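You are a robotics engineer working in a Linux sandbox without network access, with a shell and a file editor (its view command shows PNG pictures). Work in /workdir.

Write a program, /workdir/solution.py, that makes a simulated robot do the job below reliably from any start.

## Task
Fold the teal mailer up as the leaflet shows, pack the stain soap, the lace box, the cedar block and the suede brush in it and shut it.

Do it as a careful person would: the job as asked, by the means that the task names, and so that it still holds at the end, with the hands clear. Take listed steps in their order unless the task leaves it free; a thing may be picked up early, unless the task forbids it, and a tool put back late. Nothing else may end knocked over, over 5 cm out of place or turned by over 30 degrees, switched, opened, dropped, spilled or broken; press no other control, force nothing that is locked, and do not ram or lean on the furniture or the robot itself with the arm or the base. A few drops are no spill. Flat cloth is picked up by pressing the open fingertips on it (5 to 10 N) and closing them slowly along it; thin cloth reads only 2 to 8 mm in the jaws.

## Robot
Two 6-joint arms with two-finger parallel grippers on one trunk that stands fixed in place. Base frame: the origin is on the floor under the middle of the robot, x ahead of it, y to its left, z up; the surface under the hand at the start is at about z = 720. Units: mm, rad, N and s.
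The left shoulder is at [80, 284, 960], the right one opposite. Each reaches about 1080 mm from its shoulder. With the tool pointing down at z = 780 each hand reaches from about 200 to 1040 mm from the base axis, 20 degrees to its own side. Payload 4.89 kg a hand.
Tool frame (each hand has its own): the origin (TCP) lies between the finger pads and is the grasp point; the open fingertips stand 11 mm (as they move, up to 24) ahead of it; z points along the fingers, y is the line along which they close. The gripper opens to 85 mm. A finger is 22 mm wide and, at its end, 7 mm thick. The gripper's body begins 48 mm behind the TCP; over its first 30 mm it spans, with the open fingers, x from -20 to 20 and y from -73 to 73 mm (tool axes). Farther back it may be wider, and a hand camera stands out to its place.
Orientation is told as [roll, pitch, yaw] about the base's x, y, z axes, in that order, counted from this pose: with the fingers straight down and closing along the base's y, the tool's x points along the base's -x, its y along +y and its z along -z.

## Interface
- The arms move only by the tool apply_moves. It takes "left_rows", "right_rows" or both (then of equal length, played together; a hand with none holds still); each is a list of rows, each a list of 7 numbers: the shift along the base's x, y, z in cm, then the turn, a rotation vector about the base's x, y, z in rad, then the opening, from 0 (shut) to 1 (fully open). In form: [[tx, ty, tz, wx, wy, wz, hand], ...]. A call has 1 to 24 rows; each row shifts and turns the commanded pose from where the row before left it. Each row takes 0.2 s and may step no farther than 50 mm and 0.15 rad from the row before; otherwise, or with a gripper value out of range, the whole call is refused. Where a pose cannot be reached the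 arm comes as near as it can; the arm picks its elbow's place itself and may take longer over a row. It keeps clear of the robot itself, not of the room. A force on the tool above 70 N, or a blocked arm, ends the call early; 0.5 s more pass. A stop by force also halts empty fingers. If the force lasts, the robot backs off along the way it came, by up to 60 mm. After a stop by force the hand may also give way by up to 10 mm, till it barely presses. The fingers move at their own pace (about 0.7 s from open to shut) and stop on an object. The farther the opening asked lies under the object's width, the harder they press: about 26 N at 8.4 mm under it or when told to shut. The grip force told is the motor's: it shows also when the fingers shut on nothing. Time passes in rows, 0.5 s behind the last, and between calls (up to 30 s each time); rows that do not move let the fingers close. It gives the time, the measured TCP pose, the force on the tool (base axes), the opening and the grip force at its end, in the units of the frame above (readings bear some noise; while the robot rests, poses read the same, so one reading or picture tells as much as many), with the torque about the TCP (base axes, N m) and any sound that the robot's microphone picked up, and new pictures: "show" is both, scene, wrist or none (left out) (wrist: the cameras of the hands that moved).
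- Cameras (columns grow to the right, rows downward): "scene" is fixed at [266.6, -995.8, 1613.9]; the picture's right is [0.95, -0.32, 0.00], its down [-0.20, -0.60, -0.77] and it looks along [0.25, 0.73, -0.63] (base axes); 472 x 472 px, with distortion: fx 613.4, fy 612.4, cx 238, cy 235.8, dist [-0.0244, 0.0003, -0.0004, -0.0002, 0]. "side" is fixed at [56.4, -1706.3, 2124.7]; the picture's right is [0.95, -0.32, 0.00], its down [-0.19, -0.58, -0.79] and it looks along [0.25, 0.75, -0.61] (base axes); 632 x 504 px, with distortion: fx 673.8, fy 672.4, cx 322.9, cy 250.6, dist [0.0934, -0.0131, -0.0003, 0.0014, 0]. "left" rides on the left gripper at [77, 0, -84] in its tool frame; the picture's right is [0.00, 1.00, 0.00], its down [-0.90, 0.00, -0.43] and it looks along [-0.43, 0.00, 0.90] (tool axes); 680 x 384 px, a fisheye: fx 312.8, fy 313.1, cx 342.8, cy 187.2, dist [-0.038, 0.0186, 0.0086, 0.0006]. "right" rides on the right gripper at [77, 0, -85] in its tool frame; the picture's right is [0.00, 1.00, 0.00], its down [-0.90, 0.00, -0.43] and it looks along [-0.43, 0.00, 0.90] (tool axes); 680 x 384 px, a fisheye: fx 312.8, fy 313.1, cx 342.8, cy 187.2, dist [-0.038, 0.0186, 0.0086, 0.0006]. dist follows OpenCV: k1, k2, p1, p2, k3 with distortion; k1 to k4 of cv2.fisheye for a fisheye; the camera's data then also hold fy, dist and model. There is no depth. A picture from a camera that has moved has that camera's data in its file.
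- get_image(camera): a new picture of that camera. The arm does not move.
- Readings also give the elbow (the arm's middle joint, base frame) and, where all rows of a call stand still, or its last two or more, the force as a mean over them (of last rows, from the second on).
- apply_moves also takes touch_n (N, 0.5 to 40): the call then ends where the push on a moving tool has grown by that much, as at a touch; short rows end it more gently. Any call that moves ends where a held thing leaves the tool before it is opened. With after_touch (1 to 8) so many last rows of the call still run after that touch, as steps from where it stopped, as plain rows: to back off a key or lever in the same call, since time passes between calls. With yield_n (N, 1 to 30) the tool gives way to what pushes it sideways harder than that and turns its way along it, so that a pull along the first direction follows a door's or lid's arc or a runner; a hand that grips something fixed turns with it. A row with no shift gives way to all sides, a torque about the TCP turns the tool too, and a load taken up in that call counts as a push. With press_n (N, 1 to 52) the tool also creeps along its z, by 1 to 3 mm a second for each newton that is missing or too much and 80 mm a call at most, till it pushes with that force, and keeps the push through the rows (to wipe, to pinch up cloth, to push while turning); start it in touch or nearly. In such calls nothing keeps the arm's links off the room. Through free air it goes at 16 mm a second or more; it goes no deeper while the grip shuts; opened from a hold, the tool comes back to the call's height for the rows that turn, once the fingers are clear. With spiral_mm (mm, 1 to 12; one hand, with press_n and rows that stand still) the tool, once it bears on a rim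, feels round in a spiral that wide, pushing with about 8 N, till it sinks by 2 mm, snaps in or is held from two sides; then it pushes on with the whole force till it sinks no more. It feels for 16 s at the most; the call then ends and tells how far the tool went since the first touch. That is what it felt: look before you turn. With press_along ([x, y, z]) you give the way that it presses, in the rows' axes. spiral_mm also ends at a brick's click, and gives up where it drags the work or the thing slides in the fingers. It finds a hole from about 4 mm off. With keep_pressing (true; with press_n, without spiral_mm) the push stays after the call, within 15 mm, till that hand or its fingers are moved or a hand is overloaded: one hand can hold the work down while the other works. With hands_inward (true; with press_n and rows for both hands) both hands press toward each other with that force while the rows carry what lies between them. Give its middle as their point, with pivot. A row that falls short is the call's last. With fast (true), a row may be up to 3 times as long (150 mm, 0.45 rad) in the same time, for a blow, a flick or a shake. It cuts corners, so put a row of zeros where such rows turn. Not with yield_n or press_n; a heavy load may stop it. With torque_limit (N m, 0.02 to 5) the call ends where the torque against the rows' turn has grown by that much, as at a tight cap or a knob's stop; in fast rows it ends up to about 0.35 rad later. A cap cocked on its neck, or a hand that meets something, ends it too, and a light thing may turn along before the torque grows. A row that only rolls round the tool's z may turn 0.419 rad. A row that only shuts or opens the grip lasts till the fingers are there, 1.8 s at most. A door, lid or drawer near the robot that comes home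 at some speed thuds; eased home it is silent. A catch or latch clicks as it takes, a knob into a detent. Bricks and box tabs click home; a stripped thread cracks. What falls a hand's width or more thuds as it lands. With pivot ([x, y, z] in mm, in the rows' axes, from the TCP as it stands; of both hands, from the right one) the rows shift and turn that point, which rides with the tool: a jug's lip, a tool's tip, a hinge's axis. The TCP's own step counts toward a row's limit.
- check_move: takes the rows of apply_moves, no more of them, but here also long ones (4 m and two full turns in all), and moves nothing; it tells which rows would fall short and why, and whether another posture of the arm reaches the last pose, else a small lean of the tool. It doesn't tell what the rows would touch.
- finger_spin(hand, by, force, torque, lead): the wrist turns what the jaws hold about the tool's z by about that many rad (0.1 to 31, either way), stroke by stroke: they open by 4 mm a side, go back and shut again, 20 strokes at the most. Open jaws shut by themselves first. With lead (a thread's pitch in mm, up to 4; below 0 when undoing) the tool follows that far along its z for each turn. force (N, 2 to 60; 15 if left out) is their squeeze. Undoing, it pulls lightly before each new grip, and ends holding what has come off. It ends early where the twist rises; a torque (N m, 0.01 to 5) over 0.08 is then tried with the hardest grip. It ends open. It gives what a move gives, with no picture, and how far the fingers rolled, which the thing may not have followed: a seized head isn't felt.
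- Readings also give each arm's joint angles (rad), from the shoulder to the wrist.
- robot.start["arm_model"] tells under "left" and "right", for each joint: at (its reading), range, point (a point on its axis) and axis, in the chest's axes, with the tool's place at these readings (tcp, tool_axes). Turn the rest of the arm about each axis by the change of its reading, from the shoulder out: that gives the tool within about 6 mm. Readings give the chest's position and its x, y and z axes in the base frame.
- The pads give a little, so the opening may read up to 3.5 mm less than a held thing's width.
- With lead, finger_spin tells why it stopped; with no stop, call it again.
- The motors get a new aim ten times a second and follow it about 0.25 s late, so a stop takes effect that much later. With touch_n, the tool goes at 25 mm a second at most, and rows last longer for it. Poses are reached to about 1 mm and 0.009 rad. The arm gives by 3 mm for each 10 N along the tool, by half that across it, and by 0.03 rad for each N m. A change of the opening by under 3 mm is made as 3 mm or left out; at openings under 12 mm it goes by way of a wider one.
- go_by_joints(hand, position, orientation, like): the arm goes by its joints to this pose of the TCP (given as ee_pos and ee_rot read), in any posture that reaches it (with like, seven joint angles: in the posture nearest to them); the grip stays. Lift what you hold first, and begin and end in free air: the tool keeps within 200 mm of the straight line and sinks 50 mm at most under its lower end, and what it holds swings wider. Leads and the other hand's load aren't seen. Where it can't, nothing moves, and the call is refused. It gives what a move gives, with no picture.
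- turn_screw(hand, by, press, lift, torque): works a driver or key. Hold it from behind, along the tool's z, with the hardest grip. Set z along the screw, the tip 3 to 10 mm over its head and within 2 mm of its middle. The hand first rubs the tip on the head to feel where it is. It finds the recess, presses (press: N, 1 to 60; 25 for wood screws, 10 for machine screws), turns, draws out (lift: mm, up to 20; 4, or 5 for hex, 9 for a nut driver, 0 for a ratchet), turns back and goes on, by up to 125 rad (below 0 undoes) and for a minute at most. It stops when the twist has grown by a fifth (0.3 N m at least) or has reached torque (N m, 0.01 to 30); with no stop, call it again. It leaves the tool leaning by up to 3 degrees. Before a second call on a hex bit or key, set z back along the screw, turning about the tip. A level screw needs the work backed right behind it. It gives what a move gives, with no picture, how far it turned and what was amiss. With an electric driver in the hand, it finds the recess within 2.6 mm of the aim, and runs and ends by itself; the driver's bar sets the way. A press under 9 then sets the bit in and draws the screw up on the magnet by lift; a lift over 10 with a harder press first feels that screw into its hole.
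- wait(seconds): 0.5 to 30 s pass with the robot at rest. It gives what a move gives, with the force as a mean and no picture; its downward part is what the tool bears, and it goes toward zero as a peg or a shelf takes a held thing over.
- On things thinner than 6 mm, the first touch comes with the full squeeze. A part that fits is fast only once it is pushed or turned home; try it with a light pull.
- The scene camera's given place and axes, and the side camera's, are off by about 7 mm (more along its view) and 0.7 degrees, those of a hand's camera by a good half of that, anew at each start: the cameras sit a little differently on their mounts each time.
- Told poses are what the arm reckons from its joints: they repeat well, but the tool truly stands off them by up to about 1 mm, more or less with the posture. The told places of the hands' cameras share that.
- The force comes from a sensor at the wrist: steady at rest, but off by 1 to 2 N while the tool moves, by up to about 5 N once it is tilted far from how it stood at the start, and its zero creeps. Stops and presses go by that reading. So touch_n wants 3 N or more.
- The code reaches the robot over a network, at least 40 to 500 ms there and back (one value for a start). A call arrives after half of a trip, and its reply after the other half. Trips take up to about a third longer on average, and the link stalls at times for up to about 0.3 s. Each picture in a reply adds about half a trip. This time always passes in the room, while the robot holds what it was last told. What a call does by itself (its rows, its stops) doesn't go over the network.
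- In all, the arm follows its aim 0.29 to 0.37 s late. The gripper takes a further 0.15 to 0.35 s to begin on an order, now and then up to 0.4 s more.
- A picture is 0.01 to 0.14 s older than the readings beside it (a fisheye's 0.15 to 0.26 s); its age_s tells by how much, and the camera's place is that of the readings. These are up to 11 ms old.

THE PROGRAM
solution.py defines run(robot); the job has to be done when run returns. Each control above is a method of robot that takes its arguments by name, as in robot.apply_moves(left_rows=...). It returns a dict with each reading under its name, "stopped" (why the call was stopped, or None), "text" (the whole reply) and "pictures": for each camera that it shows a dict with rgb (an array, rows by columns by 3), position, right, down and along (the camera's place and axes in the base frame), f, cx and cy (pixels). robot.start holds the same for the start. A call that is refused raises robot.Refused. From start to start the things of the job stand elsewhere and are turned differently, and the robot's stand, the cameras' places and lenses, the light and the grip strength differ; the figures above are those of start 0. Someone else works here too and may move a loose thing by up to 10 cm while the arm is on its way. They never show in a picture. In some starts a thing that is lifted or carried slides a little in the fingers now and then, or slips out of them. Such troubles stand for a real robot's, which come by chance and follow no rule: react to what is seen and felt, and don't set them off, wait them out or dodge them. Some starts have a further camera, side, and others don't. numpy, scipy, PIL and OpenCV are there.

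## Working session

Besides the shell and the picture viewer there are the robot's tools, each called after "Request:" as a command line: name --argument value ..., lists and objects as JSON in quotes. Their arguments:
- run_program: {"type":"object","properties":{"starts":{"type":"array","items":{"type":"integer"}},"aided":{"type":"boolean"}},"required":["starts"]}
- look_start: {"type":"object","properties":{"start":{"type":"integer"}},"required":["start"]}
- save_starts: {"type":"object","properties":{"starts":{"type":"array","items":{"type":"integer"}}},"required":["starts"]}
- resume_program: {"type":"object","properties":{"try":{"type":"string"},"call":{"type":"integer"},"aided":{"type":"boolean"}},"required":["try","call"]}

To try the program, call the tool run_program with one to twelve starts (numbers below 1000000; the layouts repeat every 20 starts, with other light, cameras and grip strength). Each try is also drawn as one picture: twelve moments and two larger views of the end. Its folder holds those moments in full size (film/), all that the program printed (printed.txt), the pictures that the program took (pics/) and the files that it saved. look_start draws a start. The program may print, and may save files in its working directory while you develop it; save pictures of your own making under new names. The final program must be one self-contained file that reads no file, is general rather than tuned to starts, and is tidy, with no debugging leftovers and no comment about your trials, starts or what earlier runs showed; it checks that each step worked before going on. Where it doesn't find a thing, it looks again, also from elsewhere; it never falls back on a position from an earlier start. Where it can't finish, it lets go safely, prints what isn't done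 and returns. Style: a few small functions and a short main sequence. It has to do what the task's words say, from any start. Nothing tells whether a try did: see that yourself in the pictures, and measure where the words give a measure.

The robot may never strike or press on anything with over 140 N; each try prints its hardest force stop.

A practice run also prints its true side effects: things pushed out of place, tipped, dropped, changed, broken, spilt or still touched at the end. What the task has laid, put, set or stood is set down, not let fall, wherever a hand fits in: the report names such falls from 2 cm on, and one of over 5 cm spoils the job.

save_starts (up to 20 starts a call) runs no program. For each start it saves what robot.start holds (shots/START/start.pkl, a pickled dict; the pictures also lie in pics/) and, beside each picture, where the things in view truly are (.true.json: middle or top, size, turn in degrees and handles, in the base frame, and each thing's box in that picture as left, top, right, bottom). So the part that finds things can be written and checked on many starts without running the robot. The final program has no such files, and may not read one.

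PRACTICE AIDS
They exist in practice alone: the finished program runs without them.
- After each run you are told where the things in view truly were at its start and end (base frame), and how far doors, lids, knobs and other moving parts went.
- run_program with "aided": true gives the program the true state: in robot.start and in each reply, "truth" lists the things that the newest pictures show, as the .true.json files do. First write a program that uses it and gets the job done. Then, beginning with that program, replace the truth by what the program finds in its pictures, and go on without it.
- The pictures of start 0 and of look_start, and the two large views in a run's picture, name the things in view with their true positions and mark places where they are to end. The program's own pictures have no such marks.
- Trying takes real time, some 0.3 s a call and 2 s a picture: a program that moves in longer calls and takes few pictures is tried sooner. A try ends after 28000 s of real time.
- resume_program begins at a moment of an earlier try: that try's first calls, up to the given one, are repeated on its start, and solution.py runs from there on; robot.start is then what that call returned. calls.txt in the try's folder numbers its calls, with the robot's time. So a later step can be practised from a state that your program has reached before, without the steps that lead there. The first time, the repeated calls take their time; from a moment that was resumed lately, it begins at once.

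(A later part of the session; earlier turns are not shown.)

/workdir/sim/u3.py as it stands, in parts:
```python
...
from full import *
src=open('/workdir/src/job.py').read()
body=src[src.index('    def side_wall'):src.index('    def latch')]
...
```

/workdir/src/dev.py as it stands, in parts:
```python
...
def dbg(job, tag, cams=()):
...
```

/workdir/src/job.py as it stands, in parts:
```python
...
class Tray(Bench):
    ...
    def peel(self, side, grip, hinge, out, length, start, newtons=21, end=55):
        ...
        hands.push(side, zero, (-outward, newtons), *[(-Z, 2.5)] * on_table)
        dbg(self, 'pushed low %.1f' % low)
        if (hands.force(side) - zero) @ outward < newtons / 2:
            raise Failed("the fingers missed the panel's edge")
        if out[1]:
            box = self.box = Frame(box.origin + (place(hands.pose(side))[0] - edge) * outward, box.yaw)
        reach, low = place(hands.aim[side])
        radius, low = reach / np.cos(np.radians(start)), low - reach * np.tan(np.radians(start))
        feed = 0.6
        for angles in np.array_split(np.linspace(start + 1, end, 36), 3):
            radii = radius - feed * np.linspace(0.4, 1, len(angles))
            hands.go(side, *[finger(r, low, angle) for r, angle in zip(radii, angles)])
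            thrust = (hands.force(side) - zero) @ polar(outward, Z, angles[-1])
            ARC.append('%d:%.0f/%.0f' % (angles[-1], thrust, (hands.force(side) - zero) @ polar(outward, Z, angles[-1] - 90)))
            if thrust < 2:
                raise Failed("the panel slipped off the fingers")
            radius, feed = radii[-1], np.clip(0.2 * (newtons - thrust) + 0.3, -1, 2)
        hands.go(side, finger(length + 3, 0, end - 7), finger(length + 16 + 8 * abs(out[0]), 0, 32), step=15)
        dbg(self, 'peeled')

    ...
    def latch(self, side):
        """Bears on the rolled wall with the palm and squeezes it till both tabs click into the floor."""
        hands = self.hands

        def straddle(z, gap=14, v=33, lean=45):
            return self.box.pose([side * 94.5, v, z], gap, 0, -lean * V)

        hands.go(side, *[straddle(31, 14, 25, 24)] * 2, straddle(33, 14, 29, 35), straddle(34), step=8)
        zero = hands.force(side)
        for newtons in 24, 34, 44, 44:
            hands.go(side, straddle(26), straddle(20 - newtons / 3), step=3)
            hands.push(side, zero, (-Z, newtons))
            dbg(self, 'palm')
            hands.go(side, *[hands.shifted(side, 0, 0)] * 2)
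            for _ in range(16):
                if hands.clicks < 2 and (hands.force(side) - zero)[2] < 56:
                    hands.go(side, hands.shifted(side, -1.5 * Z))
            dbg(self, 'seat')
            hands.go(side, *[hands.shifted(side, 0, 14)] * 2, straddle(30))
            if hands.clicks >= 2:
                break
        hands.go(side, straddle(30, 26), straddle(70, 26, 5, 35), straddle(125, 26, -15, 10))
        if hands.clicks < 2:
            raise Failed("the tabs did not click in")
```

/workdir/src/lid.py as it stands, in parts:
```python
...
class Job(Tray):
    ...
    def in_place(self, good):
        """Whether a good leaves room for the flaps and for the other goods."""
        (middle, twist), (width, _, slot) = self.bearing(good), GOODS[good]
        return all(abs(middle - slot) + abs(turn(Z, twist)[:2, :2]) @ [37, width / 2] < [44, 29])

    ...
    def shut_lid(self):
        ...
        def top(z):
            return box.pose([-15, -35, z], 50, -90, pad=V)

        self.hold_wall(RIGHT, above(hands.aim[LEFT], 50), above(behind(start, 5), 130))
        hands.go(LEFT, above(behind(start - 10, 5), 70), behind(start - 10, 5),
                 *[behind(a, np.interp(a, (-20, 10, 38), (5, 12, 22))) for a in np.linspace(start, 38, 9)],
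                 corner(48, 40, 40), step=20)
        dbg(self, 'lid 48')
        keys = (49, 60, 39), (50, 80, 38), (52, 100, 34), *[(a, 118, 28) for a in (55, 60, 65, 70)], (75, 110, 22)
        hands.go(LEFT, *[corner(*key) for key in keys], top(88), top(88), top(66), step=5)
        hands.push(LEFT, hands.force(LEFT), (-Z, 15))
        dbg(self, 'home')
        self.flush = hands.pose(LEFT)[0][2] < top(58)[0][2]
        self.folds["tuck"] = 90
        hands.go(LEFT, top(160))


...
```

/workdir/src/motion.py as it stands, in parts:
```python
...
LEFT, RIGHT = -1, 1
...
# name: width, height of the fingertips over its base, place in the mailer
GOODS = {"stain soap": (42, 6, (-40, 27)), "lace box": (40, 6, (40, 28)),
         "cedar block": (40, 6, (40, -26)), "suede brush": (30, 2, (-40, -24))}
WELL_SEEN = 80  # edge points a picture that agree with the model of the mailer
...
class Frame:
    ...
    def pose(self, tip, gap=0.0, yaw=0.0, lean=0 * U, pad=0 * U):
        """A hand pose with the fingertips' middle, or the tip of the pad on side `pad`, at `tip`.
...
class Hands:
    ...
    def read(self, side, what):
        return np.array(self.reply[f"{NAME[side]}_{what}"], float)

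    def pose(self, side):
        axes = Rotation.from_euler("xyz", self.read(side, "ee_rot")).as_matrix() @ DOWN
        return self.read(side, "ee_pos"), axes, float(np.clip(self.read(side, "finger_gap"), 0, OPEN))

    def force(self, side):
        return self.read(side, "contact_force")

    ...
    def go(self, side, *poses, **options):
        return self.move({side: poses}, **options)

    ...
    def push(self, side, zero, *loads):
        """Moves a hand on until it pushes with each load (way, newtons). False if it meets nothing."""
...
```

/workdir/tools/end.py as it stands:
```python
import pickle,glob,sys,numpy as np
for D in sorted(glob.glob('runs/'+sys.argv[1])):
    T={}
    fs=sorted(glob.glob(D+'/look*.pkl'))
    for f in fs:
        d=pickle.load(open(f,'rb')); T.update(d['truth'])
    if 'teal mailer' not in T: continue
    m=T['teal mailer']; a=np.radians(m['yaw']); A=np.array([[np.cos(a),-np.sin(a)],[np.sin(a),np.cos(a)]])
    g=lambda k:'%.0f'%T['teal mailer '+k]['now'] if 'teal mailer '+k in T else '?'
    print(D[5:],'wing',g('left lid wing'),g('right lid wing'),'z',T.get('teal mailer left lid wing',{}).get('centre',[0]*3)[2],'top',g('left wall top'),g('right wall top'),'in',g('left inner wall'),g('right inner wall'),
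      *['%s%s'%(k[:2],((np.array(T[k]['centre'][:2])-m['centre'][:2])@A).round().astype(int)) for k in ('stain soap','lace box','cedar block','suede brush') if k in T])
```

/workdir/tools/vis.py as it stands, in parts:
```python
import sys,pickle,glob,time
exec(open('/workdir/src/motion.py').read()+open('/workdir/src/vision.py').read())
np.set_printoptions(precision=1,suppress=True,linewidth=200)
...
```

```bash
cd /workdir && for f in motion vision job lid; do cp src/$f.py src/${f}_v6.py; done; python3 - <<'E'
import re
def sub(f,a,b):
    s=open(f).read(); assert s.count(a)==1,(f,a,s.count(a)); open(f,'w').write(s.replace(a,b))
sub('src/motion.py','''GOODS = {"stain soap": (42, 6, (-40, 27)), "lace box": (40, 6, (40, 28)),
         "cedar block": (40, 6, (40, -26)), "suede brush": (30, 2, (-40, -24))}''',
'''GOODS = {"stain soap": (42, 6, (38, 28)), "lace box": (40, 6, (37, -26)),
         "cedar block": (40, 6, (-38, -26)), "suede brush": (30, 2, (-40, 31))}''')
sub('src/job.py','''        feed = 0.6
        for angles in np.array_split(np.linspace(start + 1, end, 36), 3):
            radii = radius - feed * np.linspace(0.4, 1, len(angles))''','''        feed = 0.6
        for angles in np.array_split(np.linspace(start + 1, end, 36), 6):
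            radii = radius - feed * np.linspace(0.5, 1, len(angles))''')
sub('src/job.py','np.clip(0.2 * (newtons - thrust) + 0.3, -1, 2)','np.clip(0.2 * (newtons - thrust) + 0.2, -1, 2)')
sub('src/job.py','''        for newtons in 24, 34, 44, 44:
            hands.go(side, straddle(26), straddle(20 - newtons / 3), step=3)
            hands.push(side, zero, (-Z, newtons))
            dbg(self, 'palm')
''','''        for newtons in 24, 34, 44, 44, 44:
            hands.go(side, straddle(26), straddle(20 - newtons / 3), step=3)
            hands.push(side, zero, (-Z, newtons))
            dbg(self, 'palm')
            if hands.clicks >= 2:
                break
''')
sub('src/job.py','''            if hands.clicks >= 2:
                break
        hands.go(side, straddle(30, 26),''','''        hands.go(side, straddle(30), straddle(30, 26),''')
sub('src/lid.py','< [44, 29])','< [43, 29])')
sub('src/lid.py','''        hands.push(LEFT, hands.force(LEFT), (-Z, 15))
        dbg(self, 'home')
        self.flush = hands.pose(LEFT)[0][2] < top(58)[0][2]
''','''        zero = hands.force(LEFT)
        for newtons in 15, 25:
            hands.push(LEFT, zero, (-Z, newtons))
            dbg(self, 'home')
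            self.flush = hands.pose(LEFT)[0][2] < top(56.5)[0][2]
            if self.flush:
                break
''')
E
./mk f1
```

```text
(no output)
```

Request:
run_program --starts '[0,1,4,14,15,19]' --aided true

```text
start 0: the program ran to its end; ended at 729 s after 434 calls; force stops 0; side effects: none; picture: runs/048_start0/film.png
truly, at the start (base frame, mm): teal mailer middle [518.0, -115.0, 721.0], turned -133.0 degrees; stain soap middle [448.0, 165.0, 738.0], turned -85.0 degrees; teal mailer inside top [521.0, -118.0, 723.0], turned -133.0 degrees; lace box middle [522.0, 176.0, 737.0], turned -91.0 degrees; cedar block middle [596.0, 170.0, 737.0], turned -85.0 degrees; suede brush middle [670.0, 180.0, 737.0], turned -91.0 degrees; goods board middle [559.0, 173.0, 724.0], turned -88.0 degrees; teal mailer back wall middle [585.0, -176.0, 721.0], turned to -0.0 degrees (shut 90.0, open 0.0); teal mailer lid middle [650.0, -236.0, 721.0], turned to 0.0 degrees (shut 90.0, open 0.0); teal mailer left lid wing middle [725.0, -157.0, 721.0], turned to 0.0 degrees (shut 90.0, open 0.0); teal mailer left back ear middle [667.0, -85.0, 721.0], turned to 0.0 degrees (shut 90.0, open 0.0); teal mailer tuck flap middle [713.0, -294.0, 721.0], turned to -0.0 degrees (shut 90.0, open 0.0); teal mailer right lid wing middle [578.0, -317.0, 721.0], turned to 0.0 degrees (shut 90.0, open 0.0); teal mailer left outer wall middle [605.0, -21.0, 721.0], turned to 0.0 degrees (shut 90.0, open 0.0); teal mailer right back ear middle [501.0, -265.0, 721.0], turned to 0.0 degrees (shut 90.0, open 0.0); leaflet middle [917.0, -106.0, 853.0], turned -78.0 degrees
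truly, at the end (base frame, mm): teal mailer middle [552.0, -208.0, 721.0], turned -92.0 degrees; stain soap middle [580.0, -248.0, 732.0], turned -92.0 degrees; teal mailer inside top [556.0, -208.0, 723.0], turned -92.0 degrees; lace box middle [523.0, -245.0, 732.0], turned -90.0 degrees; cedar block middle [525.0, -174.0, 731.0], turned -91.0 degrees; suede brush middle [584.0, -171.0, 731.0], turned -92.0 degrees; teal mailer left wall top middle [555.0, -113.0, 779.0], turned to 91.3 degrees (shut 90.0, open 0.0); teal mailer right wall top middle [549.0, -303.0, 780.0], turned to 90.3 degrees (shut 90.0, open 0.0); teal mailer left front ear middle [520.0, -112.0, 750.0], turned to 89.5 degrees (shut 90.0, open 0.0); teal mailer right front ear middle [515.0, -302.0, 750.0], turned to 89.5 degrees (shut 90.0, open 0.0); teal mailer left lid wing middle [554.0, -122.0, 756.0], turned to 94.3 degrees (shut 90.0, open 0.0); teal mailer left outer wall middle [555.0, -109.0, 751.0], turned to 89.5 degrees (shut 90.0, open 0.0); teal mailer right lid wing middle [549.0, -293.0, 756.0], turned to 94.5 degrees (shut 90.0, open 0.0); teal mailer right outer wall middle [549.0, -306.0, 751.0], turned to 89.5 degrees (shut 90.0, open 0.0); teal mailer left inner wall middle [554.0, -116.0, 751.0], turned to 88.0 degrees (shut 90.0, open 0.0); teal mailer right inner wall middle [549.0, -299.0, 751.0], turned to 89.0 degrees (shut 90.0, open 0.0)
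truly, parts that move: teal mailer back wall turns from 90 (shut) to 0 (open) degrees: -0 at the start, -0 to 138.3 on the way, 91.3 at the end; teal mailer lid turns from 90 (shut) to 0 (open) degrees: 0 at the start, -35 to 91.1 on the way, 90.9 at the end; teal mailer left lid wing turns from 90 (shut) to 0 (open) degrees: 0 at the start, -0.2 to 166.2 on the way, 94.3 at the end; teal mailer left back ear turns from 90 (shut) to 0 (open) degrees: 0 at the start, -5.7 to 156.6 on the way, 89.5 at the end; teal mailer tuck flap turns from 90 (shut) to 0 (open) degrees: -0 at the start, -0 to 112.4 on the way, 88.7 at the end; teal mailer right lid wing turns from 90 (shut) to 0 (open) degrees: 0 at the start, 0 to 167.2 on the way, 94.5 at the end; teal mailer left outer wall turns from 90 (shut) to 0 (open) degrees: 0 at the start, 0 to 90.4 on the way, 89.5 at the end; teal mailer right back ear turns from 90 (shut) to 0 (open) degrees: 0 at the start, -5.7 to 156.2 on the way, 89.6 at the end
The mailer is folded, packed and shut.

start 1: the program ran to its end; ended at 859 s after 512 calls; force stops 0; side effects: none; picture: runs/048_start1/film.png
truly, at the start (base frame, mm): teal mailer middle [377.0, -123.0, 721.0], turned -70.0 degrees; stain soap middle [516.0, 216.0, 738.0], turned 37.0 degrees; teal mailer inside top [381.0, -122.0, 723.0], turned -70.0 degrees; lace box middle [468.0, 272.0, 737.0], turned 31.0 degrees; cedar block middle [432.0, 338.0, 737.0], turned 37.0 degrees; suede brush middle [384.0, 394.0, 737.0], turned 31.0 degrees; leaflet middle [809.0, -153.0, 853.0], turned -92.0 degrees; teal mailer tuck flap middle [626.0, -32.0, 721.0], turned to -0.0 degrees (shut 90.0, open 0.0); teal mailer right lid wing middle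 [585.0, -162.0, 721.0], turned to 0.0 degrees (shut 90.0, open 0.0); teal mailer lid middle [546.0, -61.0, 721.0], turned to -0.0 degrees (shut 90.0, open 0.0); teal mailer back wall middle [463.0, -92.0, 721.0], turned to -0.0 degrees (shut 90.0, open 0.0); teal mailer right back ear middle [504.0, -207.0, 721.0], turned to 0.0 degrees (shut 90.0, open 0.0); teal mailer left lid wing middle [510.0, 41.0, 721.0], turned to 0.0 degrees (shut 90.0, open 0.0); goods board middle [450.0, 305.0, 724.0], turned 34.0 degrees; teal mailer left back ear middle [419.0, 22.0, 721.0], turned to 0.0 degrees (shut 90.0, open 0.0); teal mailer right outer wall middle [422.0, -243.0, 721.0], turned to 0.0 degrees (shut 90.0, open 0.0)
truly, at the end (base frame, mm): teal mailer middle [491.0, -164.0, 721.0], turned -90.0 degrees; stain soap middle [520.0, -197.0, 732.0], turned -89.0 degrees; teal mailer inside top [495.0, -164.0, 723.0], turned -90.0 degrees; lace box middle [447.0, 6.0, 728.0], turned 97.0 degrees; cedar block middle [460.0, -121.0, 731.0], turned -90.0 degrees; suede brush middle [519.0, -118.0, 731.0], turned -91.0 degrees; teal mailer right wall top middle [492.0, -259.0, 780.0], turned to 89.2 degrees (shut 90.0, open 0.0); teal mailer left wall top middle [491.0, -69.0, 779.0], turned to 91.2 degrees (shut 90.0, open 0.0); teal mailer right front ear middle [457.0, -259.0, 750.0], turned to 89.5 degrees (shut 90.0, open 0.0); teal mailer left front ear middle [456.0, -69.0, 750.0], turned to 89.5 degrees (shut 90.0, open 0.0); teal mailer right lid wing middle [491.0, -249.0, 756.0], turned to 95.8 degrees (shut 90.0, open 0.0); teal mailer right outer wall middle [492.0, -262.0, 751.0], turned to 89.5 degrees (shut 90.0, open 0.0); teal mailer left lid wing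 middle [490.0, -78.0, 756.0], turned to 94.3 degrees (shut 90.0, open 0.0); teal mailer left outer wall middle [491.0, -65.0, 751.0], turned to 89.5 degrees (shut 90.0, open 0.0); teal mailer right inner wall middle [492.0, -255.0, 751.0], turned to 90.1 degrees (shut 90.0, open 0.0); teal mailer left inner wall middle [491.0, -73.0, 751.0], turned to 88.1 degrees (shut 90.0, open 0.0)
truly, parts that move: teal mailer tuck flap turns from 90 (shut) to 0 (open) degrees: -0 at the start, -0 to 112.6 on the way, 88.7 at the end; teal mailer right lid wing turns from 90 (shut) to 0 (open) degrees: 0 at the start, 0 to 168.1 on the way, 95.8 at the end; teal mailer lid turns from 90 (shut) to 0 (open) degrees: -0 at the start, -35.5 to 91.1 on the way, 90.9 at the end; teal mailer back wall turns from 90 (shut) to 0 (open) degrees: -0 at the start, -0 to 136.3 on the way, 91.3 at the end; teal mailer right back ear turns from 90 (shut) to 0 (open) degrees: 0 at the start, -2.7 to 160.2 on the way, 89.6 at the end; teal mailer left lid wing turns from 90 (shut) to 0 (open) degrees: 0 at the start, 0 to 166.4 on the way, 94.3 at the end; teal mailer left back ear turns from 90 (shut) to 0 (open) degrees: 0 at the start, -2.7 to 156.1 on the way, 89.5 at the end; teal mailer right outer wall turns from 90 (shut) to 0 (open) degrees: 0 at the start, 0 to 90.5 on the way, 89.5 at the end
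pack: the lace box slipped out of the fingers
The mailer is folded, packed and shut.

start 4: the program ran to its end; ended at 722 s after 440 calls; force stops 0; side effects: none; picture: runs/048_start4/film.png
truly, at the start (base frame, mm): teal mailer middle [430.0, -71.0, 721.0], turned -84.0 degrees; stain soap middle [700.0, 313.0, 738.0], turned 115.0 degrees; teal mailer inside top [434.0, -71.0, 723.0], turned -84.0 degrees; lace box middle [635.0, 278.0, 737.0], turned 109.0 degrees; cedar block middle [563.0, 258.0, 737.0], turned 115.0 degrees; suede brush middle [498.0, 222.0, 737.0], turned 109.0 degrees; teal mailer back wall middle [520.0, -61.0, 721.0], turned to -0.0 degrees (shut 90.0, open 0.0); teal mailer lid middle [609.0, -52.0, 721.0], turned to 0.0 degrees (shut 90.0, open 0.0); teal mailer right back ear middle [532.0, -183.0, 721.0], turned to 0.0 degrees (shut 90.0, open 0.0); teal mailer right lid wing middle [622.0, -160.0, 721.0], turned to 0.0 degrees (shut 90.0, open 0.0); teal mailer tuck flap middle [693.0, -43.0, 721.0], turned to -0.0 degrees (shut 90.0, open 0.0); teal mailer left lid wing middle [598.0, 56.0, 721.0], turned to 0.0 degrees (shut 90.0, open 0.0); teal mailer right outer wall middle [444.0, -198.0, 721.0], turned to 0.0 degrees (shut 90.0, open 0.0); teal mailer left back ear middle [506.0, 60.0, 721.0], turned to 0.0 degrees (shut 90.0, open 0.0); teal mailer right wall top middle [447.0, -230.0, 721.0], turned to 0.0 degrees (shut 90.0, open 0.0); teal mailer left outer wall middle [417.0, 56.0, 721.0], turned to 0.0 degrees (shut 90.0, open 0.0)
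truly, at the end (base frame, mm): teal mailer middle [549.0, -150.0, 721.0], turned -90.0 degrees; stain soap middle [576.0, -186.0, 732.0], turned 90.0 degrees; teal mailer inside top [553.0, -150.0, 723.0], turned -90.0 degrees; lace box middle [522.0, -186.0, 731.0], turned 93.0 degrees; cedar block middle [523.0, -112.0, 731.0], turned 90.0 degrees; suede brush middle [581.0, -108.0, 731.0], turned 90.0 degrees; teal mailer right wall top middle [549.0, -245.0, 780.0], turned to 86.5 degrees (shut 90.0, open 0.0); teal mailer left wall top middle [549.0, -55.0, 779.0], turned to 91.3 degrees (shut 90.0, open 0.0); teal mailer right front ear middle [515.0, -245.0, 750.0], turned to 89.5 degrees (shut 90.0, open 0.0); teal mailer left front ear middle [514.0, -55.0, 750.0], turned to 89.5 degrees (shut 90.0, open 0.0); teal mailer right lid wing middle [549.0, -235.0, 756.0], turned to 94.7 degrees (shut 90.0, open 0.0); teal mailer left lid wing middle [548.0, -65.0, 756.0], turned to 94.5 degrees (shut 90.0, open 0.0); teal mailer right outer wall middle [549.0, -248.0, 751.0], turned to 89.5 degrees (shut 90.0, open 0.0); teal mailer left outer wall middle [549.0, -51.0, 751.0], turned to 89.5 degrees (shut 90.0, open 0.0); teal mailer right inner wall middle [549.0, -241.0, 751.0], turned to 92.7 degrees (shut 90.0, open 0.0); teal mailer left inner wall middle [549.0, -58.0, 751.0], turned to 88.0 degrees (shut 90.0, open 0.0)
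truly, parts that move: teal mailer back wall turns from 90 (shut) to 0 (open) degrees: -0 at the start, -0 to 137.1 on the way, 91.3 at the end; teal mailer lid turns from 90 (shut) to 0 (open) degrees: 0 at the start, -36.9 to 91.2 on the way, 90.9 at the end; teal mailer right back ear turns from 90 (shut) to 0 (open) degrees: 0 at the start, -3.8 to 158.1 on the way, 89.6 at the end; teal mailer right lid wing turns from 90 (shut) to 0 (open) degrees: 0 at the start, 0 to 168.5 on the way, 94.7 at the end; teal mailer tuck flap turns from 90 (shut) to 0 (open) degrees: -0 at the start, -0 to 113.2 on the way, 88.6 at the end; teal mailer left lid wing turns from 90 (shut) to 0 (open) degrees: 0 at the start, 0 to 167.3 on the way, 94.5 at the end; teal mailer right outer wall turns from 90 (shut) to 0 (open) degrees: 0 at the start, 0 to 90.5 on the way, 89.5 at the end; teal mailer left back ear turns from 90 (shut) to 0 (open) degrees: 0 at the start, -3.8 to 157.2 on the way, 89.5 at the end
The mailer is folded, packed and shut.

start 14: the program ran to its end; ended at 837 s after 425 calls; force stops 0; side effects: none; picture: runs/048_start14/film.png
truly, at the start (base frame, mm): teal mailer middle [484.0, 30.0, 721.0], turned -177.0 degrees; stain soap middle [469.0, 281.0, 738.0], turned -68.0 degrees; teal mailer inside top [484.0, 26.0, 723.0], turned -177.0 degrees; lace box middle [537.0, 313.0, 737.0], turned -74.0 degrees; cedar block middle [609.0, 329.0, 737.0], turned -68.0 degrees; suede brush middle [677.0, 361.0, 737.0], turned -74.0 degrees; teal mailer left back ear middle [610.0, -53.0, 721.0], turned to 0.0 degrees (shut 90.0, open 0.0); leaflet middle [852.0, -68.0, 853.0], turned -89.0 degrees; teal mailer left lid wing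 middle [600.0, -146.0, 721.0], turned to 0.0 degrees (shut 90.0, open 0.0); teal mailer left wall top middle [644.0, 37.0, 721.0], turned to 0.0 degrees (shut 90.0, open 0.0); teal mailer left outer wall middle [611.0, 36.0, 721.0], turned to 0.0 degrees (shut 90.0, open 0.0); teal mailer left inner wall middle [675.0, 39.0, 721.0], turned to 0.0 degrees (shut 90.0, open 0.0); teal mailer back wall middle [488.0, -60.0, 721.0], turned to -0.0 degrees (shut 90.0, open 0.0); goods board middle [573.0, 321.0, 724.0], turned -71.0 degrees; teal mailer lid middle [492.0, -149.0, 721.0], turned to 0.0 degrees (shut 90.0, open 0.0); teal mailer left front ear middle [602.0, 125.0, 721.0], turned to -0.0 degrees (shut 90.0, open 0.0)
truly, at the end (base frame, mm): teal mailer middle [539.0, -91.0, 721.0], turned -91.0 degrees; stain soap middle [569.0, -129.0, 732.0], turned -91.0 degrees; teal mailer inside top [543.0, -91.0, 723.0], turned -91.0 degrees; lace box middle [511.0, -129.0, 731.0], turned -88.0 degrees; cedar block middle [514.0, -53.0, 731.0], turned -92.0 degrees; suede brush middle [572.0, -53.0, 731.0], turned -91.0 degrees; teal mailer left wall top middle [541.0, 4.0, 780.0], turned to 89.4 degrees (shut 90.0, open 0.0); teal mailer right wall top middle [537.0, -186.0, 780.0], turned to 87.9 degrees (shut 90.0, open 0.0); teal mailer left front ear middle [506.0, 5.0, 750.0], turned to 89.5 degrees (shut 90.0, open 0.0); teal mailer right front ear middle [502.0, -186.0, 750.0], turned to 89.5 degrees (shut 90.0, open 0.0); teal mailer left lid wing middle [541.0, -6.0, 756.0], turned to 94.8 degrees (shut 90.0, open 0.0); teal mailer left outer wall middle [541.0, 7.0, 751.0], turned to 89.5 degrees (shut 90.0, open 0.0); teal mailer right lid wing middle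 [537.0, -176.0, 756.0], turned to 96.1 degrees (shut 90.0, open 0.0); teal mailer right outer wall middle [537.0, -190.0, 751.0], turned to 89.5 degrees (shut 90.0, open 0.0); teal mailer left inner wall middle [541.0, 0.0, 751.0], turned to 89.9 degrees (shut 90.0, open 0.0); teal mailer right inner wall middle [537.0, -183.0, 751.0], turned to 91.4 degrees (shut 90.0, open 0.0)
truly, parts that move: teal mailer left back ear turns from 90 (shut) to 0 (open) degrees: 0 at the start, -6.8 to 157.6 on the way, 89.5 at the end; teal mailer left lid wing turns from 90 (shut) to 0 (open) degrees: 0 at the start, 0 to 167.1 on the way, 94.8 at the end; teal mailer left wall top turns from 90 (shut) to 0 (open) degrees: 0 at the start, -0.4 to 90.9 on the way, 89.4 at the end; teal mailer left outer wall turns from 90 (shut) to 0 (open) degrees: 0 at the start, 0 to 90.4 on the way, 89.5 at the end; teal mailer left inner wall turns from 90 (shut) to 0 (open) degrees: 0 at the start, 0 to 128.6 on the way, 89.9 at the end; teal mailer back wall turns from 90 (shut) to 0 (open) degrees: -0 at the start, -0 to 139.1 on the way, 91.3 at the end; teal mailer lid turns from 90 (shut) to 0 (open) degrees: 0 at the start, -35.1 to 91.1 on the way, 90.9 at the end; teal mailer left front ear turns from 90 (shut) to 0 (open) degrees: -0 at the start, -2.6 to 160.3 on the way, 89.5 at the end
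The mailer is folded, packed and shut.

start 15: the program ran to its end; ended at 792 s after 426 calls; force stops 0; side effects: none; picture: runs/048_start15/film.png
truly, at the start (base frame, mm): teal mailer middle [406.0, -113.0, 721.0], turned 147.0 degrees; stain soap middle [584.0, 260.0, 738.0], turned 122.0 degrees; teal mailer inside top [403.0, -117.0, 723.0], turned 147.0 degrees; lace box middle [523.0, 217.0, 737.0], turned 116.0 degrees; cedar block middle [454.0, 188.0, 737.0], turned 122.0 degrees; suede brush middle [394.0, 145.0, 737.0], turned 116.0 degrees; teal mailer left outer wall middle [512.0, -183.0, 721.0], turned to 0.0 degrees (shut 90.0, open 0.0); teal mailer left wall top middle [539.0, -201.0, 721.0], turned to 0.0 degrees (shut 90.0, open 0.0); teal mailer left front ear middle [557.0, -106.0, 721.0], turned to -0.0 degrees (shut 90.0, open 0.0); teal mailer left inner wall middle [566.0, -218.0, 721.0], turned to 0.0 degrees (shut 90.0, open 0.0); teal mailer left back ear middle [459.0, -255.0, 721.0], turned to 0.0 degrees (shut 90.0, open 0.0); leaflet middle [804.0, -110.0, 853.0], turned -89.0 degrees; teal mailer front wall middle [455.0, -38.0, 721.0], turned to 0.0 degrees (shut 90.0, open 0.0); teal mailer back wall middle [356.0, -189.0, 721.0], turned to -0.0 degrees (shut 90.0, open 0.0); goods board middle [489.0, 203.0, 724.0], turned 119.0 degrees; teal mailer left lid wing middle [397.0, -324.0, 721.0], turned to 0.0 degrees (shut 90.0, open 0.0)
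truly, at the end (base frame, mm): teal mailer middle [489.0, -226.0, 721.0], turned -91.0 degrees; stain soap middle [519.0, -264.0, 732.0], turned 89.0 degrees; teal mailer inside top [493.0, -226.0, 723.0], turned -91.0 degrees; lace box middle [461.0, -264.0, 731.0], turned 86.0 degrees; cedar block middle [462.0, -189.0, 731.0], turned 89.0 degrees; suede brush middle [520.0, -187.0, 731.0], turned 89.0 degrees; teal mailer left wall top middle [490.0, -131.0, 779.0], turned to 92.3 degrees (shut 90.0, open 0.0); teal mailer right wall top middle [488.0, -321.0, 779.0], turned to 90.9 degrees (shut 90.0, open 0.0); teal mailer left front ear middle [455.0, -131.0, 750.0], turned to 89.5 degrees (shut 90.0, open 0.0); teal mailer right front ear middle [453.0, -321.0, 750.0], turned to 89.6 degrees (shut 90.0, open 0.0); teal mailer left lid wing middle [489.0, -141.0, 756.0], turned to 95.3 degrees (shut 90.0, open 0.0); teal mailer left outer wall middle [490.0, -128.0, 751.0], turned to 89.5 degrees (shut 90.0, open 0.0); teal mailer right lid wing middle [488.0, -311.0, 756.0], turned to 95.4 degrees (shut 90.0, open 0.0); teal mailer right outer wall middle [488.0, -325.0, 751.0], turned to 89.5 degrees (shut 90.0, open 0.0); teal mailer left inner wall middle [490.0, -135.0, 751.0], turned to 87.0 degrees (shut 90.0, open 0.0); teal mailer right inner wall middle [488.0, -318.0, 751.0], turned to 88.4 degrees (shut 90.0, open 0.0)
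truly, parts that move: teal mailer left outer wall turns from 90 (shut) to 0 (open) degrees: 0 at the start, 0 to 90.4 on the way, 89.5 at the end; teal mailer left wall top turns from 90 (shut) to 0 (open) degrees: 0 at the start, -0.4 to 93.8 on the way, 92.3 at the end; teal mailer left front ear turns from 90 (shut) to 0 (open) degrees: -0 at the start, -2 to 160.2 on the way, 89.5 at the end; teal mailer left inner wall turns from 90 (shut) to 0 (open) degrees: 0 at the start, 0 to 129.6 on the way, 87 at the end; teal mailer left back ear turns from 90 (shut) to 0 (open) degrees: 0 at the start, -5.1 to 155.7 on the way, 89.5 at the end; teal mailer front wall turns from 90 (shut) to 0 (open) degrees: 0 at the start, 0 to 135.3 on the way, 89.1 at the end; teal mailer back wall turns from 90 (shut) to 0 (open) degrees: -0 at the start, -0 to 137.9 on the way, 91.3 at the end; teal mailer left lid wing turns from 90 (shut) to 0 (open) degrees: 0 at the start, 0 to 166.5 on the way, 95.3 at the end
The mailer is folded, packed and shut.

start 19: the program ran to its end; ended at 803 s after 434 calls; force stops 0; side effects: none; picture: runs/048_start19/film.png
truly, at the start (base frame, mm): teal mailer middle [438.0, -106.0, 721.0], turned -129.0 degrees; stain soap middle [539.0, 186.0, 738.0], turned -15.0 degrees; teal mailer inside top [441.0, -108.0, 723.0], turned -129.0 degrees; lace box middle [554.0, 259.0, 737.0], turned -21.0 degrees; cedar block middle [584.0, 327.0, 737.0], turned -15.0 degrees; suede brush middle [599.0, 400.0, 737.0], turned -21.0 degrees; teal mailer back wall middle [509.0, -162.0, 721.0], turned to -0.0 degrees (shut 90.0, open 0.0); teal mailer left back ear middle [584.0, -66.0, 721.0], turned to 0.0 degrees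 (shut 90.0, open 0.0); teal mailer left lid wing middle [647.0, -134.0, 721.0], turned to 0.0 degrees (shut 90.0, open 0.0); teal mailer lid middle [579.0, -217.0, 721.0], turned to 0.0 degrees (shut 90.0, open 0.0); teal mailer left outer wall middle [518.0, -6.0, 721.0], turned to 0.0 degrees (shut 90.0, open 0.0); goods board middle [569.0, 293.0, 724.0], turned -18.0 degrees; teal mailer left wall top middle [538.0, 19.0, 721.0], turned to 0.0 degrees (shut 90.0, open 0.0); teal mailer left inner wall middle [558.0, 44.0, 721.0], turned to 0.0 degrees (shut 90.0, open 0.0); teal mailer tuck flap middle [645.0, -271.0, 721.0], turned to -0.0 degrees (shut 90.0, open 0.0); teal mailer right back ear middle [432.0, -257.0, 721.0], turned to 0.0 degrees (shut 90.0, open 0.0)
truly, at the end (base frame, mm): teal mailer middle [513.0, -189.0, 721.0], turned -92.0 degrees; stain soap middle [538.0, -228.0, 732.0], turned -92.0 degrees; teal mailer inside top [517.0, -189.0, 723.0], turned -92.0 degrees; lace box middle [484.0, -228.0, 731.0], turned -88.0 degrees; cedar block middle [487.0, -151.0, 731.0], turned -92.0 degrees; teal mailer left wall top middle [516.0, -94.0, 779.0], turned to 90.7 degrees (shut 90.0, open 0.0); teal mailer right wall top middle [510.0, -284.0, 780.0], turned to 90.1 degrees (shut 90.0, open 0.0); teal mailer left front ear middle [482.0, -93.0, 750.0], turned to 89.5 degrees (shut 90.0, open 0.0); teal mailer right front ear middle [475.0, -283.0, 750.0], turned to 89.5 degrees (shut 90.0, open 0.0); teal mailer left lid wing middle [516.0, -104.0, 756.0], turned to 96.8 degrees (shut 90.0, open 0.0); teal mailer left outer wall middle [516.0, -90.0, 751.0], turned to 89.5 degrees (shut 90.0, open 0.0); teal mailer right lid wing middle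 [510.0, -274.0, 756.0], turned to 95.5 degrees (shut 90.0, open 0.0); teal mailer right outer wall middle [510.0, -287.0, 751.0], turned to 89.5 degrees (shut 90.0, open 0.0); teal mailer left inner wall middle [516.0, -97.0, 751.0], turned to 88.6 degrees (shut 90.0, open 0.0); teal mailer right inner wall middle [510.0, -280.0, 751.0], turned to 89.2 degrees (shut 90.0, open 0.0); teal mailer right back ear middle [543.0, -285.0, 749.0], turned to 89.6 degrees (shut 90.0, open 0.0)
truly, parts that move: teal mailer back wall turns from 90 (shut) to 0 (open) degrees: -0 at the start, -0 to 138.6 on the way, 91.3 at the end; teal mailer left back ear turns from 90 (shut) to 0 (open) degrees: 0 at the start, -6.1 to 156.1 on the way, 89.5 at the end; teal mailer left lid wing turns from 90 (shut) to 0 (open) degrees: 0 at the start, 0 to 169.6 on the way, 96.8 at the end; teal mailer lid turns from 90 (shut) to 0 (open) degrees: 0 at the start, -35.3 to 91.1 on the way, 90.9 at the end; teal mailer left outer wall turns from 90 (shut) to 0 (open) degrees: 0 at the start, 0 to 90.5 on the way, 89.5 at the end; teal mailer left wall top turns from 90 (shut) to 0 (open) degrees: 0 at the start, -0.4 to 92.3 on the way, 90.7 at the end; teal mailer left inner wall turns from 90 (shut) to 0 (open) degrees: 0 at the start, 0 to 128.6 on the way, 88.6 at the end; teal mailer tuck flap turns from 90 (shut) to 0 (open) degrees: -0 at the start, -0 to 112.9 on the way, 88.7 at the end
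The mailer is folded, packed and shut.
```

```bash
cd /workdir && ./lg 048 1 | sed -n '/stain#/,$p' | cut -c1-150; python3 tools/end.py '048_*'; G='peeled|FAILED|h=0' W=170 ./lg 048 | sed 's/|l.*g[0-9]* \([0-9]*:\)/\1/'
```

```text
 stain#14 h=150 sc 91 at [-378 24] -50 err [1.1 1.6] 2 z738
 stain#15 h=70 sc 89 at [-379 25] -53 err [1.9 2.2] -1 z738
 stain#16 h=45 sc 89 at [-379 25] -50 err [1.9 2.2] 2 z738
 surface 729.4 tilt 0 t=551 |l [-380 24 8] F[-1 -1 4] g60 |r [331 -101 260] F[0 -1 -1] g85 
 lifted t=555 |l [-379 24 39] F[-1 -1 -1] g42 |r [331 -101 260] F[0 -1 -1] g85 
 slid 0.0 t=560 |l [-175 -41 42] F[0 0 0] g42 |r [331 -101 260] F[0 -1 -1] g85 
 follow n=159 [-1.2 -0.7] t=562 |l [-175 -41 42] F[0 0 0] g42 |r [331 -101 260] F[0 -1 -1] g85 
 down 1 t=571 |l [38 25 16] F[-1 -1 0] g42 |r [331 -101 260] F[0 -1 -1] g85 
 stain#17 h=0 sc 91 at [36 27] 1 err [-1.4 -1.2] 1 z732
 lace #18 h=150 sc 88 at [-433 -26] -56 err [-0.1 1.3] 2 z737
 lace #19 h=70 sc 86 at [-433 -26] -56 err [-0.1 1.3] 2 z737
 lace #20 h=45 sc 84 at [-433 -26] -56 err [-0.1 1.3] 2 z737
 surface 728.7 tilt 0 t=595 |l [-433 -26 9] F[0 0 1] g62 |r [332 -101 260] F[0 -1 -1] g85 
 lifted t=599 |l [-433 -27 40] F[-1 -1 0] g39 |r [332 -101 260] F[0 -1 -1] g85 
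 slid 0.0 t=604 |l [-175 -40 42] F[-1 -1 0] g39 |r [332 -101 260] F[0 -1 -1] g85 
 follow n=162 [-1.1 -0.9] t=605 |l [-175 -40 42] F[-1 -1 0] g39 |r [332 -101 260] F[0 -1 -1] g85 
 FAILED the lace box slipped out of the fingers t=610 |l [38 -25 58] F[-1 -2 1] g32 |r [332 -101 260] F[0 -1 -1] g85 
 lace #21 h=0 NOT SEEN [447.0, 6.0, 728.0]
 lace #22 h=0 NOT SEEN [447.0, 6.0, 728.0]
 lace #23 h=0 NOT SEEN [447.0, 6.0, 728.0]
 lace #24 h=0 NOT SEEN [447.0, 6.0, 728.0]
 lace #25 h=0 NOT SEEN [447.0, 6.0, 728.0]
 lace #26 h=0 NOT SEEN [447.0, 6.0, 728.0]
 lace #27 h=0 NOT SEEN [447.0, 6.0, 728.0]
 lace #28 h=0 NOT SEEN [447.0, 6.0, 728.0]
 lace #29 h=0 NOT SEEN [447.0, 6.0, 728.0]
 lace #30 h=0 NOT SEEN [447.0, 6.0, 728.0]
 lace #31 h=0 NOT SEEN [447.0, 6.0, 728.0]
 lace #32 h=0 NOT SEEN [447.0, 6.0, 728.0]
 cedar#33 h=150 sc 92 at [-498 -63] -53 err [0.5 0.5] -1 z737
 cedar#34 h=70 sc 91 at [-498 -63] -53 err [-0.1 1.3] -1 z737
 cedar#35 h=45 sc 89 at [-470 -56] -53 err [-1.1 3 ] -1 z737
 cedar#36 h=45 sc 90 at [-468 -56] -53 err [-0.7 0.8] -1 z737
 surface 728.8 tilt 0 t=750 |l [-467 -55 9] F[-1 0 1] g62 |r [331 -101 260] F[0 -1 0] g85 
 lifted t=753 |l [-468 -56 40] F[0 -1 0] g40 |r [332 -101 260] F[0 -1 0] g85 
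 slid 0.0 t=758 |l [-176 -40 43] F[-1 0 0] g40 |r [331 -101 260] F[0 0 0] g85 
 follow n=177 [1.4 5.8] t=760 |l [-176 -40 43] F[-1 0 -1] g40 |r [331 -101 260] F[1 -1 0] g85 
 down 1 t=768 |l [-39 -24 17] F[0 -1 1] g40 |r [331 -101 260] F[1 -1 -1] g85 
 cedar#37 h=0 sc 84 at [-38 -27] 1 err [0.6 -2.2] 1 z731
 suede#38 h=150 sc 79 at [-555 -113] -59 err [-0.8 3 ] -1 z737
 suede#39 h=70 sc 71 at [-557 -113] -59 err [-0.5 4.3] -1 z737
 suede#40 h=45 sc 69 at [-557 -113] -59 err [-1 5.2] -1 z737
 surface 728.7 tilt 0 t=792 |l [-558 -113 9] F[-1 -1 0] g51 |r [331 -101 260] F[1 -1 -1] g85 
 lifted t=796 |l [-558 -112 36] F[0 -1 -1] g30 |r [331 -101 260] F[1 -1 -1] g85 
 slid 0.0 t=802 |l [-175 -40 43] F[-1 -1 -1] g30 |r [332 -101 260] F[0 -1 0] g85 
 follow n=175 [1.6 3.7] t=803 |l [-175 -40 43] F[0 -1 -1] g30 |r [332 -101 260] F[0 -1 -1] g85 
 down 1 t=813 |l [-40 30 10] F[-2 0 0] g30 |r [331 -101 260] F[0 -1 -1] g85 
 suede#41 h=0 sc 67 at [-45 29] 1 err [-2.4 1.8] 1 z731
look#42 t=822 n=130 at [491 -163] -89 err [0.8 0.1] -0.5 moved [3 4]
 lid 48 t=837 |l [-15 -34 132] F[-1 -1 3] g73 |r [103 -27 58] F[-2 -4 35] g38 
 home t=851 |l [-15 -56 54] F[-4 5 16] g52 |r [103 -27 58] F[-2 -4 34] g38 
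look#43 t=858 n=132 at [492 -164] 90 err [-0.2 1.2] 179.5 moved [-1 -1] LID=89/?
The mailer is folded, packed and shut.
048_start0 wing 94 94 z 756.0 top 91 90 in 88 89 st[39 29] la[ 38 -28] ce[-33 -28] su[-38  31]
048_start1 wing 94 96 z 756.0 top 91 89 in 88 90 st[33 29] la[-170  -44] ce[-43 -31] su[-46  28]
048_start14 wing 95 96 z 756.0 top 89 88 in 90 91 st[37 31] la[ 38 -27] ce[-38 -26] su[-39  32]
048_start15 wing 95 95 z 756.0 top 92 91 in 87 88 st[37 31] la[ 38 -27] ce[-37 -28] su[-40  30]
048_start19 wing 97 96 z 756.0 top 91 90 in 89 89 st[38 26] la[ 40 -28] ce[-37 -27] su[-40  33]
048_start4 wing 94 95 z 756.0 top 91 86 in 88 93 st[36 27] la[ 36 -27] ce[-38 -26] su[-42  32]
== 048_start0
 peeled t=52 8:18/5 17:20/8 27:20/9 36:23/8 45:25/8 55:23/7
 peeled t=132 8:20/4 17:22/7 27:22/7 36:22/7 45:18/7 55:22/7
 peeled t=318 9:12/1 20:14/2 30:14/3 41:15/3 51:14/3 62:12/3
 peeled t=402 9:12/3 20:12/2 30:13/3 41:12/4 51:12/3 62:11/3
 stain#17 h=0 sc 91 at [39 26] 2 err [-1.5 -1.2] 2 z732
 lace #21 h=0 sc 88 at [37 -27] 2 err [-0.5 0.8] 0 z731
 cedar#25 h=0 sc 85 at [-34 -26] -4 err [-1 -0.3] -5 z731
 suede#29 h=0 sc 55 at [-43 30] 2 err [-2.5 3.8] 2 z731
The mailer is folded, packed and shut.
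== 048_start1
 peeled t=48 8:17/2 17:17/6 27:17/6 36:21/6 45:23/6 55:22/6
 peeled t=125 8:22/4 17:21/7 27:20/7 36:22/7 45:22/7 55:21/6
 peeled t=319 9:13/2 20:12/3 30:14/3 41:15/4 51:15/4 62:14/3
 peeled t=405 9:12/2 20:12/2 30:12/3 41:12/3 51:11/2 62:11/2
 stain#17 h=0 sc 91 at [36 27] 1 err [-1.4 -1.2] 1 z732
 FAILED the lace box slipped out of the fingers t=610 |l [38 -25 58] F[-1 -2 1] g32 |r [332 -101 260] F[0 -1 -1] g85 
 lace #21 h=0 NOT SEEN [447.0, 6.0, 728.0]
 lace #22 h=0 NOT SEEN [447.0, 6.0, 728.0]
 lace #23 h=0 NOT SEEN [447.0, 6.0, 728.0]
 lace #24 h=0 NOT SEEN [447.0, 6.0, 728.0]
 lace #25 h=0 NOT SEEN [447.0, 6.0, 728.0]
 lace #26 h=0 NOT SEEN [447.0, 6.0, 728.0]
 lace #27 h=0 NOT SEEN [447.0, 6.0, 728.0]
 lace #28 h=0 NOT SEEN [447.0, 6.0, 728.0]
 lace #29 h=0 NOT SEEN [447.0, 6.0, 728.0]
 lace #30 h=0 NOT SEEN [447.0, 6.0, 728.0]
 lace #31 h=0 NOT SEEN [447.0, 6.0, 728.0]
 lace #32 h=0 NOT SEEN [447.0, 6.0, 728.0]
 cedar#37 h=0 sc 84 at [-38 -27] 1 err [0.6 -2.2] 1 z731
 suede#41 h=0 sc 67 at [-45 29] 1 err [-2.4 1.8] 1 z731
The mailer is folded, packed and shut.
== 048_start14
 peeled t=56 8:21/4 17:20/7 27:21/7 36:23/7 45:24/6 55:22/6
 peeled t=146 8:21/4 17:20/7 27:21/7 36:21/6 45:21/6 55:21/6
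 peeled t=363 9:11/2 20:12/3 30:13/4 41:14/3 51:13/3 62:13/3
 peeled t=450 9:13/2 20:13/3 30:13/3 41:14/4 51:13/3 62:12/3
 stain#17 h=0 sc 89 at [38 26] 1 err [-2.3 -0.8] 2 z732
 lace #21 h=0 sc 87 at [38 -27] 1 err [-1.3 1.2] -2 z731
 cedar#25 h=0 sc 85 at [-36 -25] 1 err [-1.3 -0.8] 1 z731
 suede#29 h=0 sc 59 at [-42 31] 1 err [-1.3 3.2] 2 z731
The mailer is folded, packed and shut.
== 048_start15
 peeled t=51 8:20/3 17:20/6 27:22/6 36:22/6 45:22/6 55:22/5
 peeled t=138 8:20/3 17:22/6 27:21/6 36:22/6 45:21/6 55:22/6
 peeled t=336 9:11/1 20:12/3 30:15/3 41:14/3 51:14/3 62:13/2
 peeled t=430 9:13/1 20:12/2 30:14/4 41:14/4 51:13/3 62:14/3
 stain#17 h=0 sc 90 at [39 27] -2 err [-0.9 -3.1] -2 z732
 lace #21 h=0 sc 87 at [40 -26] -2 err [1 -2.4] 1 z731
 cedar#25 h=0 sc 86 at [-35 -24] 1 err [1.1 -2.7] 1 z731
 suede#29 h=0 sc 57 at [-41 31] 1 err [-0.9 1.3] 1 z731
The mailer is folded, packed and shut.
== 048_start19
 peeled t=53 8:14/4 17:18/8 27:22/10 36:24/10 45:25/9 55:26/8
 peeled t=139 8:22/4 17:22/6 27:21/7 36:21/6 45:21/6 55:23/6
 peeled t=342 9:12/2 20:13/3 30:13/4 41:16/4 51:13/3 62:13/3
 peeled t=430 9:12/2 20:15/3 30:14/3 41:13/4 51:14/3 62:13/4
 stain#17 h=0 sc 88 at [38 25] -1 err [-1.5 -0.9] -1 z732
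 lace #21 h=0 sc 85 at [39 -27] 5 err [0.5 -0.1] 1 z731
 cedar#25 h=0 sc 86 at [-37 -26] -1 err [-0.5 -1.2] -1 z731
 suede#29 h=0 sc 54 at [-43 31] 2 err [-1.5 3.4] 2 z731
The mailer is folded, packed and shut.
== 048_start4
 peeled t=51 8:14/3 17:19/6 27:21/8 36:24/8 45:17/5 55:10/4
 peeled t=126 8:22/4 17:22/8 27:20/7 36:22/8 45:22/7 55:21/7
 peeled t=314 9:11/2 20:12/2 30:14/3 41:13/3 51:14/3 62:13/3
 peeled t=398 9:14/2 20:14/2 30:14/3 41:13/3 51:13/2 62:12/2
 stain#17 h=0 sc 93 at [38 25] 1 err [-1.8 -0.9] 1 z732
 lace #21 h=0 sc 87 at [38 -27] 4 err [0.1 -0.4] 0 z731
 cedar#25 h=0 sc 85 at [-35 -25] 1 err [1.2 -1.9] 0 z731
 suede#29 h=0 sc 57 at [-43 30] 1 err [-2.8 2.1] 1 z731
The mailer is folded, packed and shut.
```

```bash
cd /workdir && grep -n -A12 'follow n=162' runs/048_start1/log.txt | cut -c1-160; awk '$0 ~ /60[3-9]\.|61[0-2]\./' runs/048_start1/calls.txt | cut -c1-260 | head; ls runs/048_start1/film
```

```text
64:  follow n=162 [-1.1 -0.9] t=605 |l [-175  -40   42] F[-1 -1  0] g39 |r [ 332 -101  260] F[ 0 -1 -1] g85 
65-   STOP t=608 stopped in row 8 (left hand): the held thing left the tool; the commanded pose is now the 
66-  FAILED the lace box slipped out of the fingers t=610 |l [ 38 -25  58] F[-1 -2  1] g32 |r [ 332 -101  260] F[ 0 -1 -1] g85 
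67-  lace #21 h=0 NOT SEEN [447.0, 6.0, 728.0]
68-  lace #22 h=0 NOT SEEN [447.0, 6.0, 728.0]
69-   STOP t=635 stopped in row 4 (right hand): the held thing left the tool; the commanded pose is now the
70-  lace #23 h=0 NOT SEEN [447.0, 6.0, 728.0]
71-  lace #24 h=0 NOT SEEN [447.0, 6.0, 728.0]
72-   STOP t=657 stopped in row 4 (right hand): the held thing left the tool; the commanded pose is now the
73-  lace #25 h=0 NOT SEEN [447.0, 6.0, 728.0]
74-  lace #26 h=0 NOT SEEN [447.0, 6.0, 728.0]
75-   STOP t=679 stopped in row 4 (right hand): the held thing left the tool; the commanded pose is now the
76-  lace #27 h=0 NOT SEEN [447.0, 6.0, 728.0]
337 603.7 s wait
338 603.8 s get_image
339 605.0 s wait
340 605.2 s get_image
341 607.9 s apply_moves
342 609.6 s apply_moves
343 611.2 s apply_moves
00_0s.png
01_47s.png
02_82s.png
03_119s.png
04_150s.png
05_216s.png
06_272s.png
07_373s.png
08_462s.png
09_635s.png
10_742s.png
11_859s.png
```

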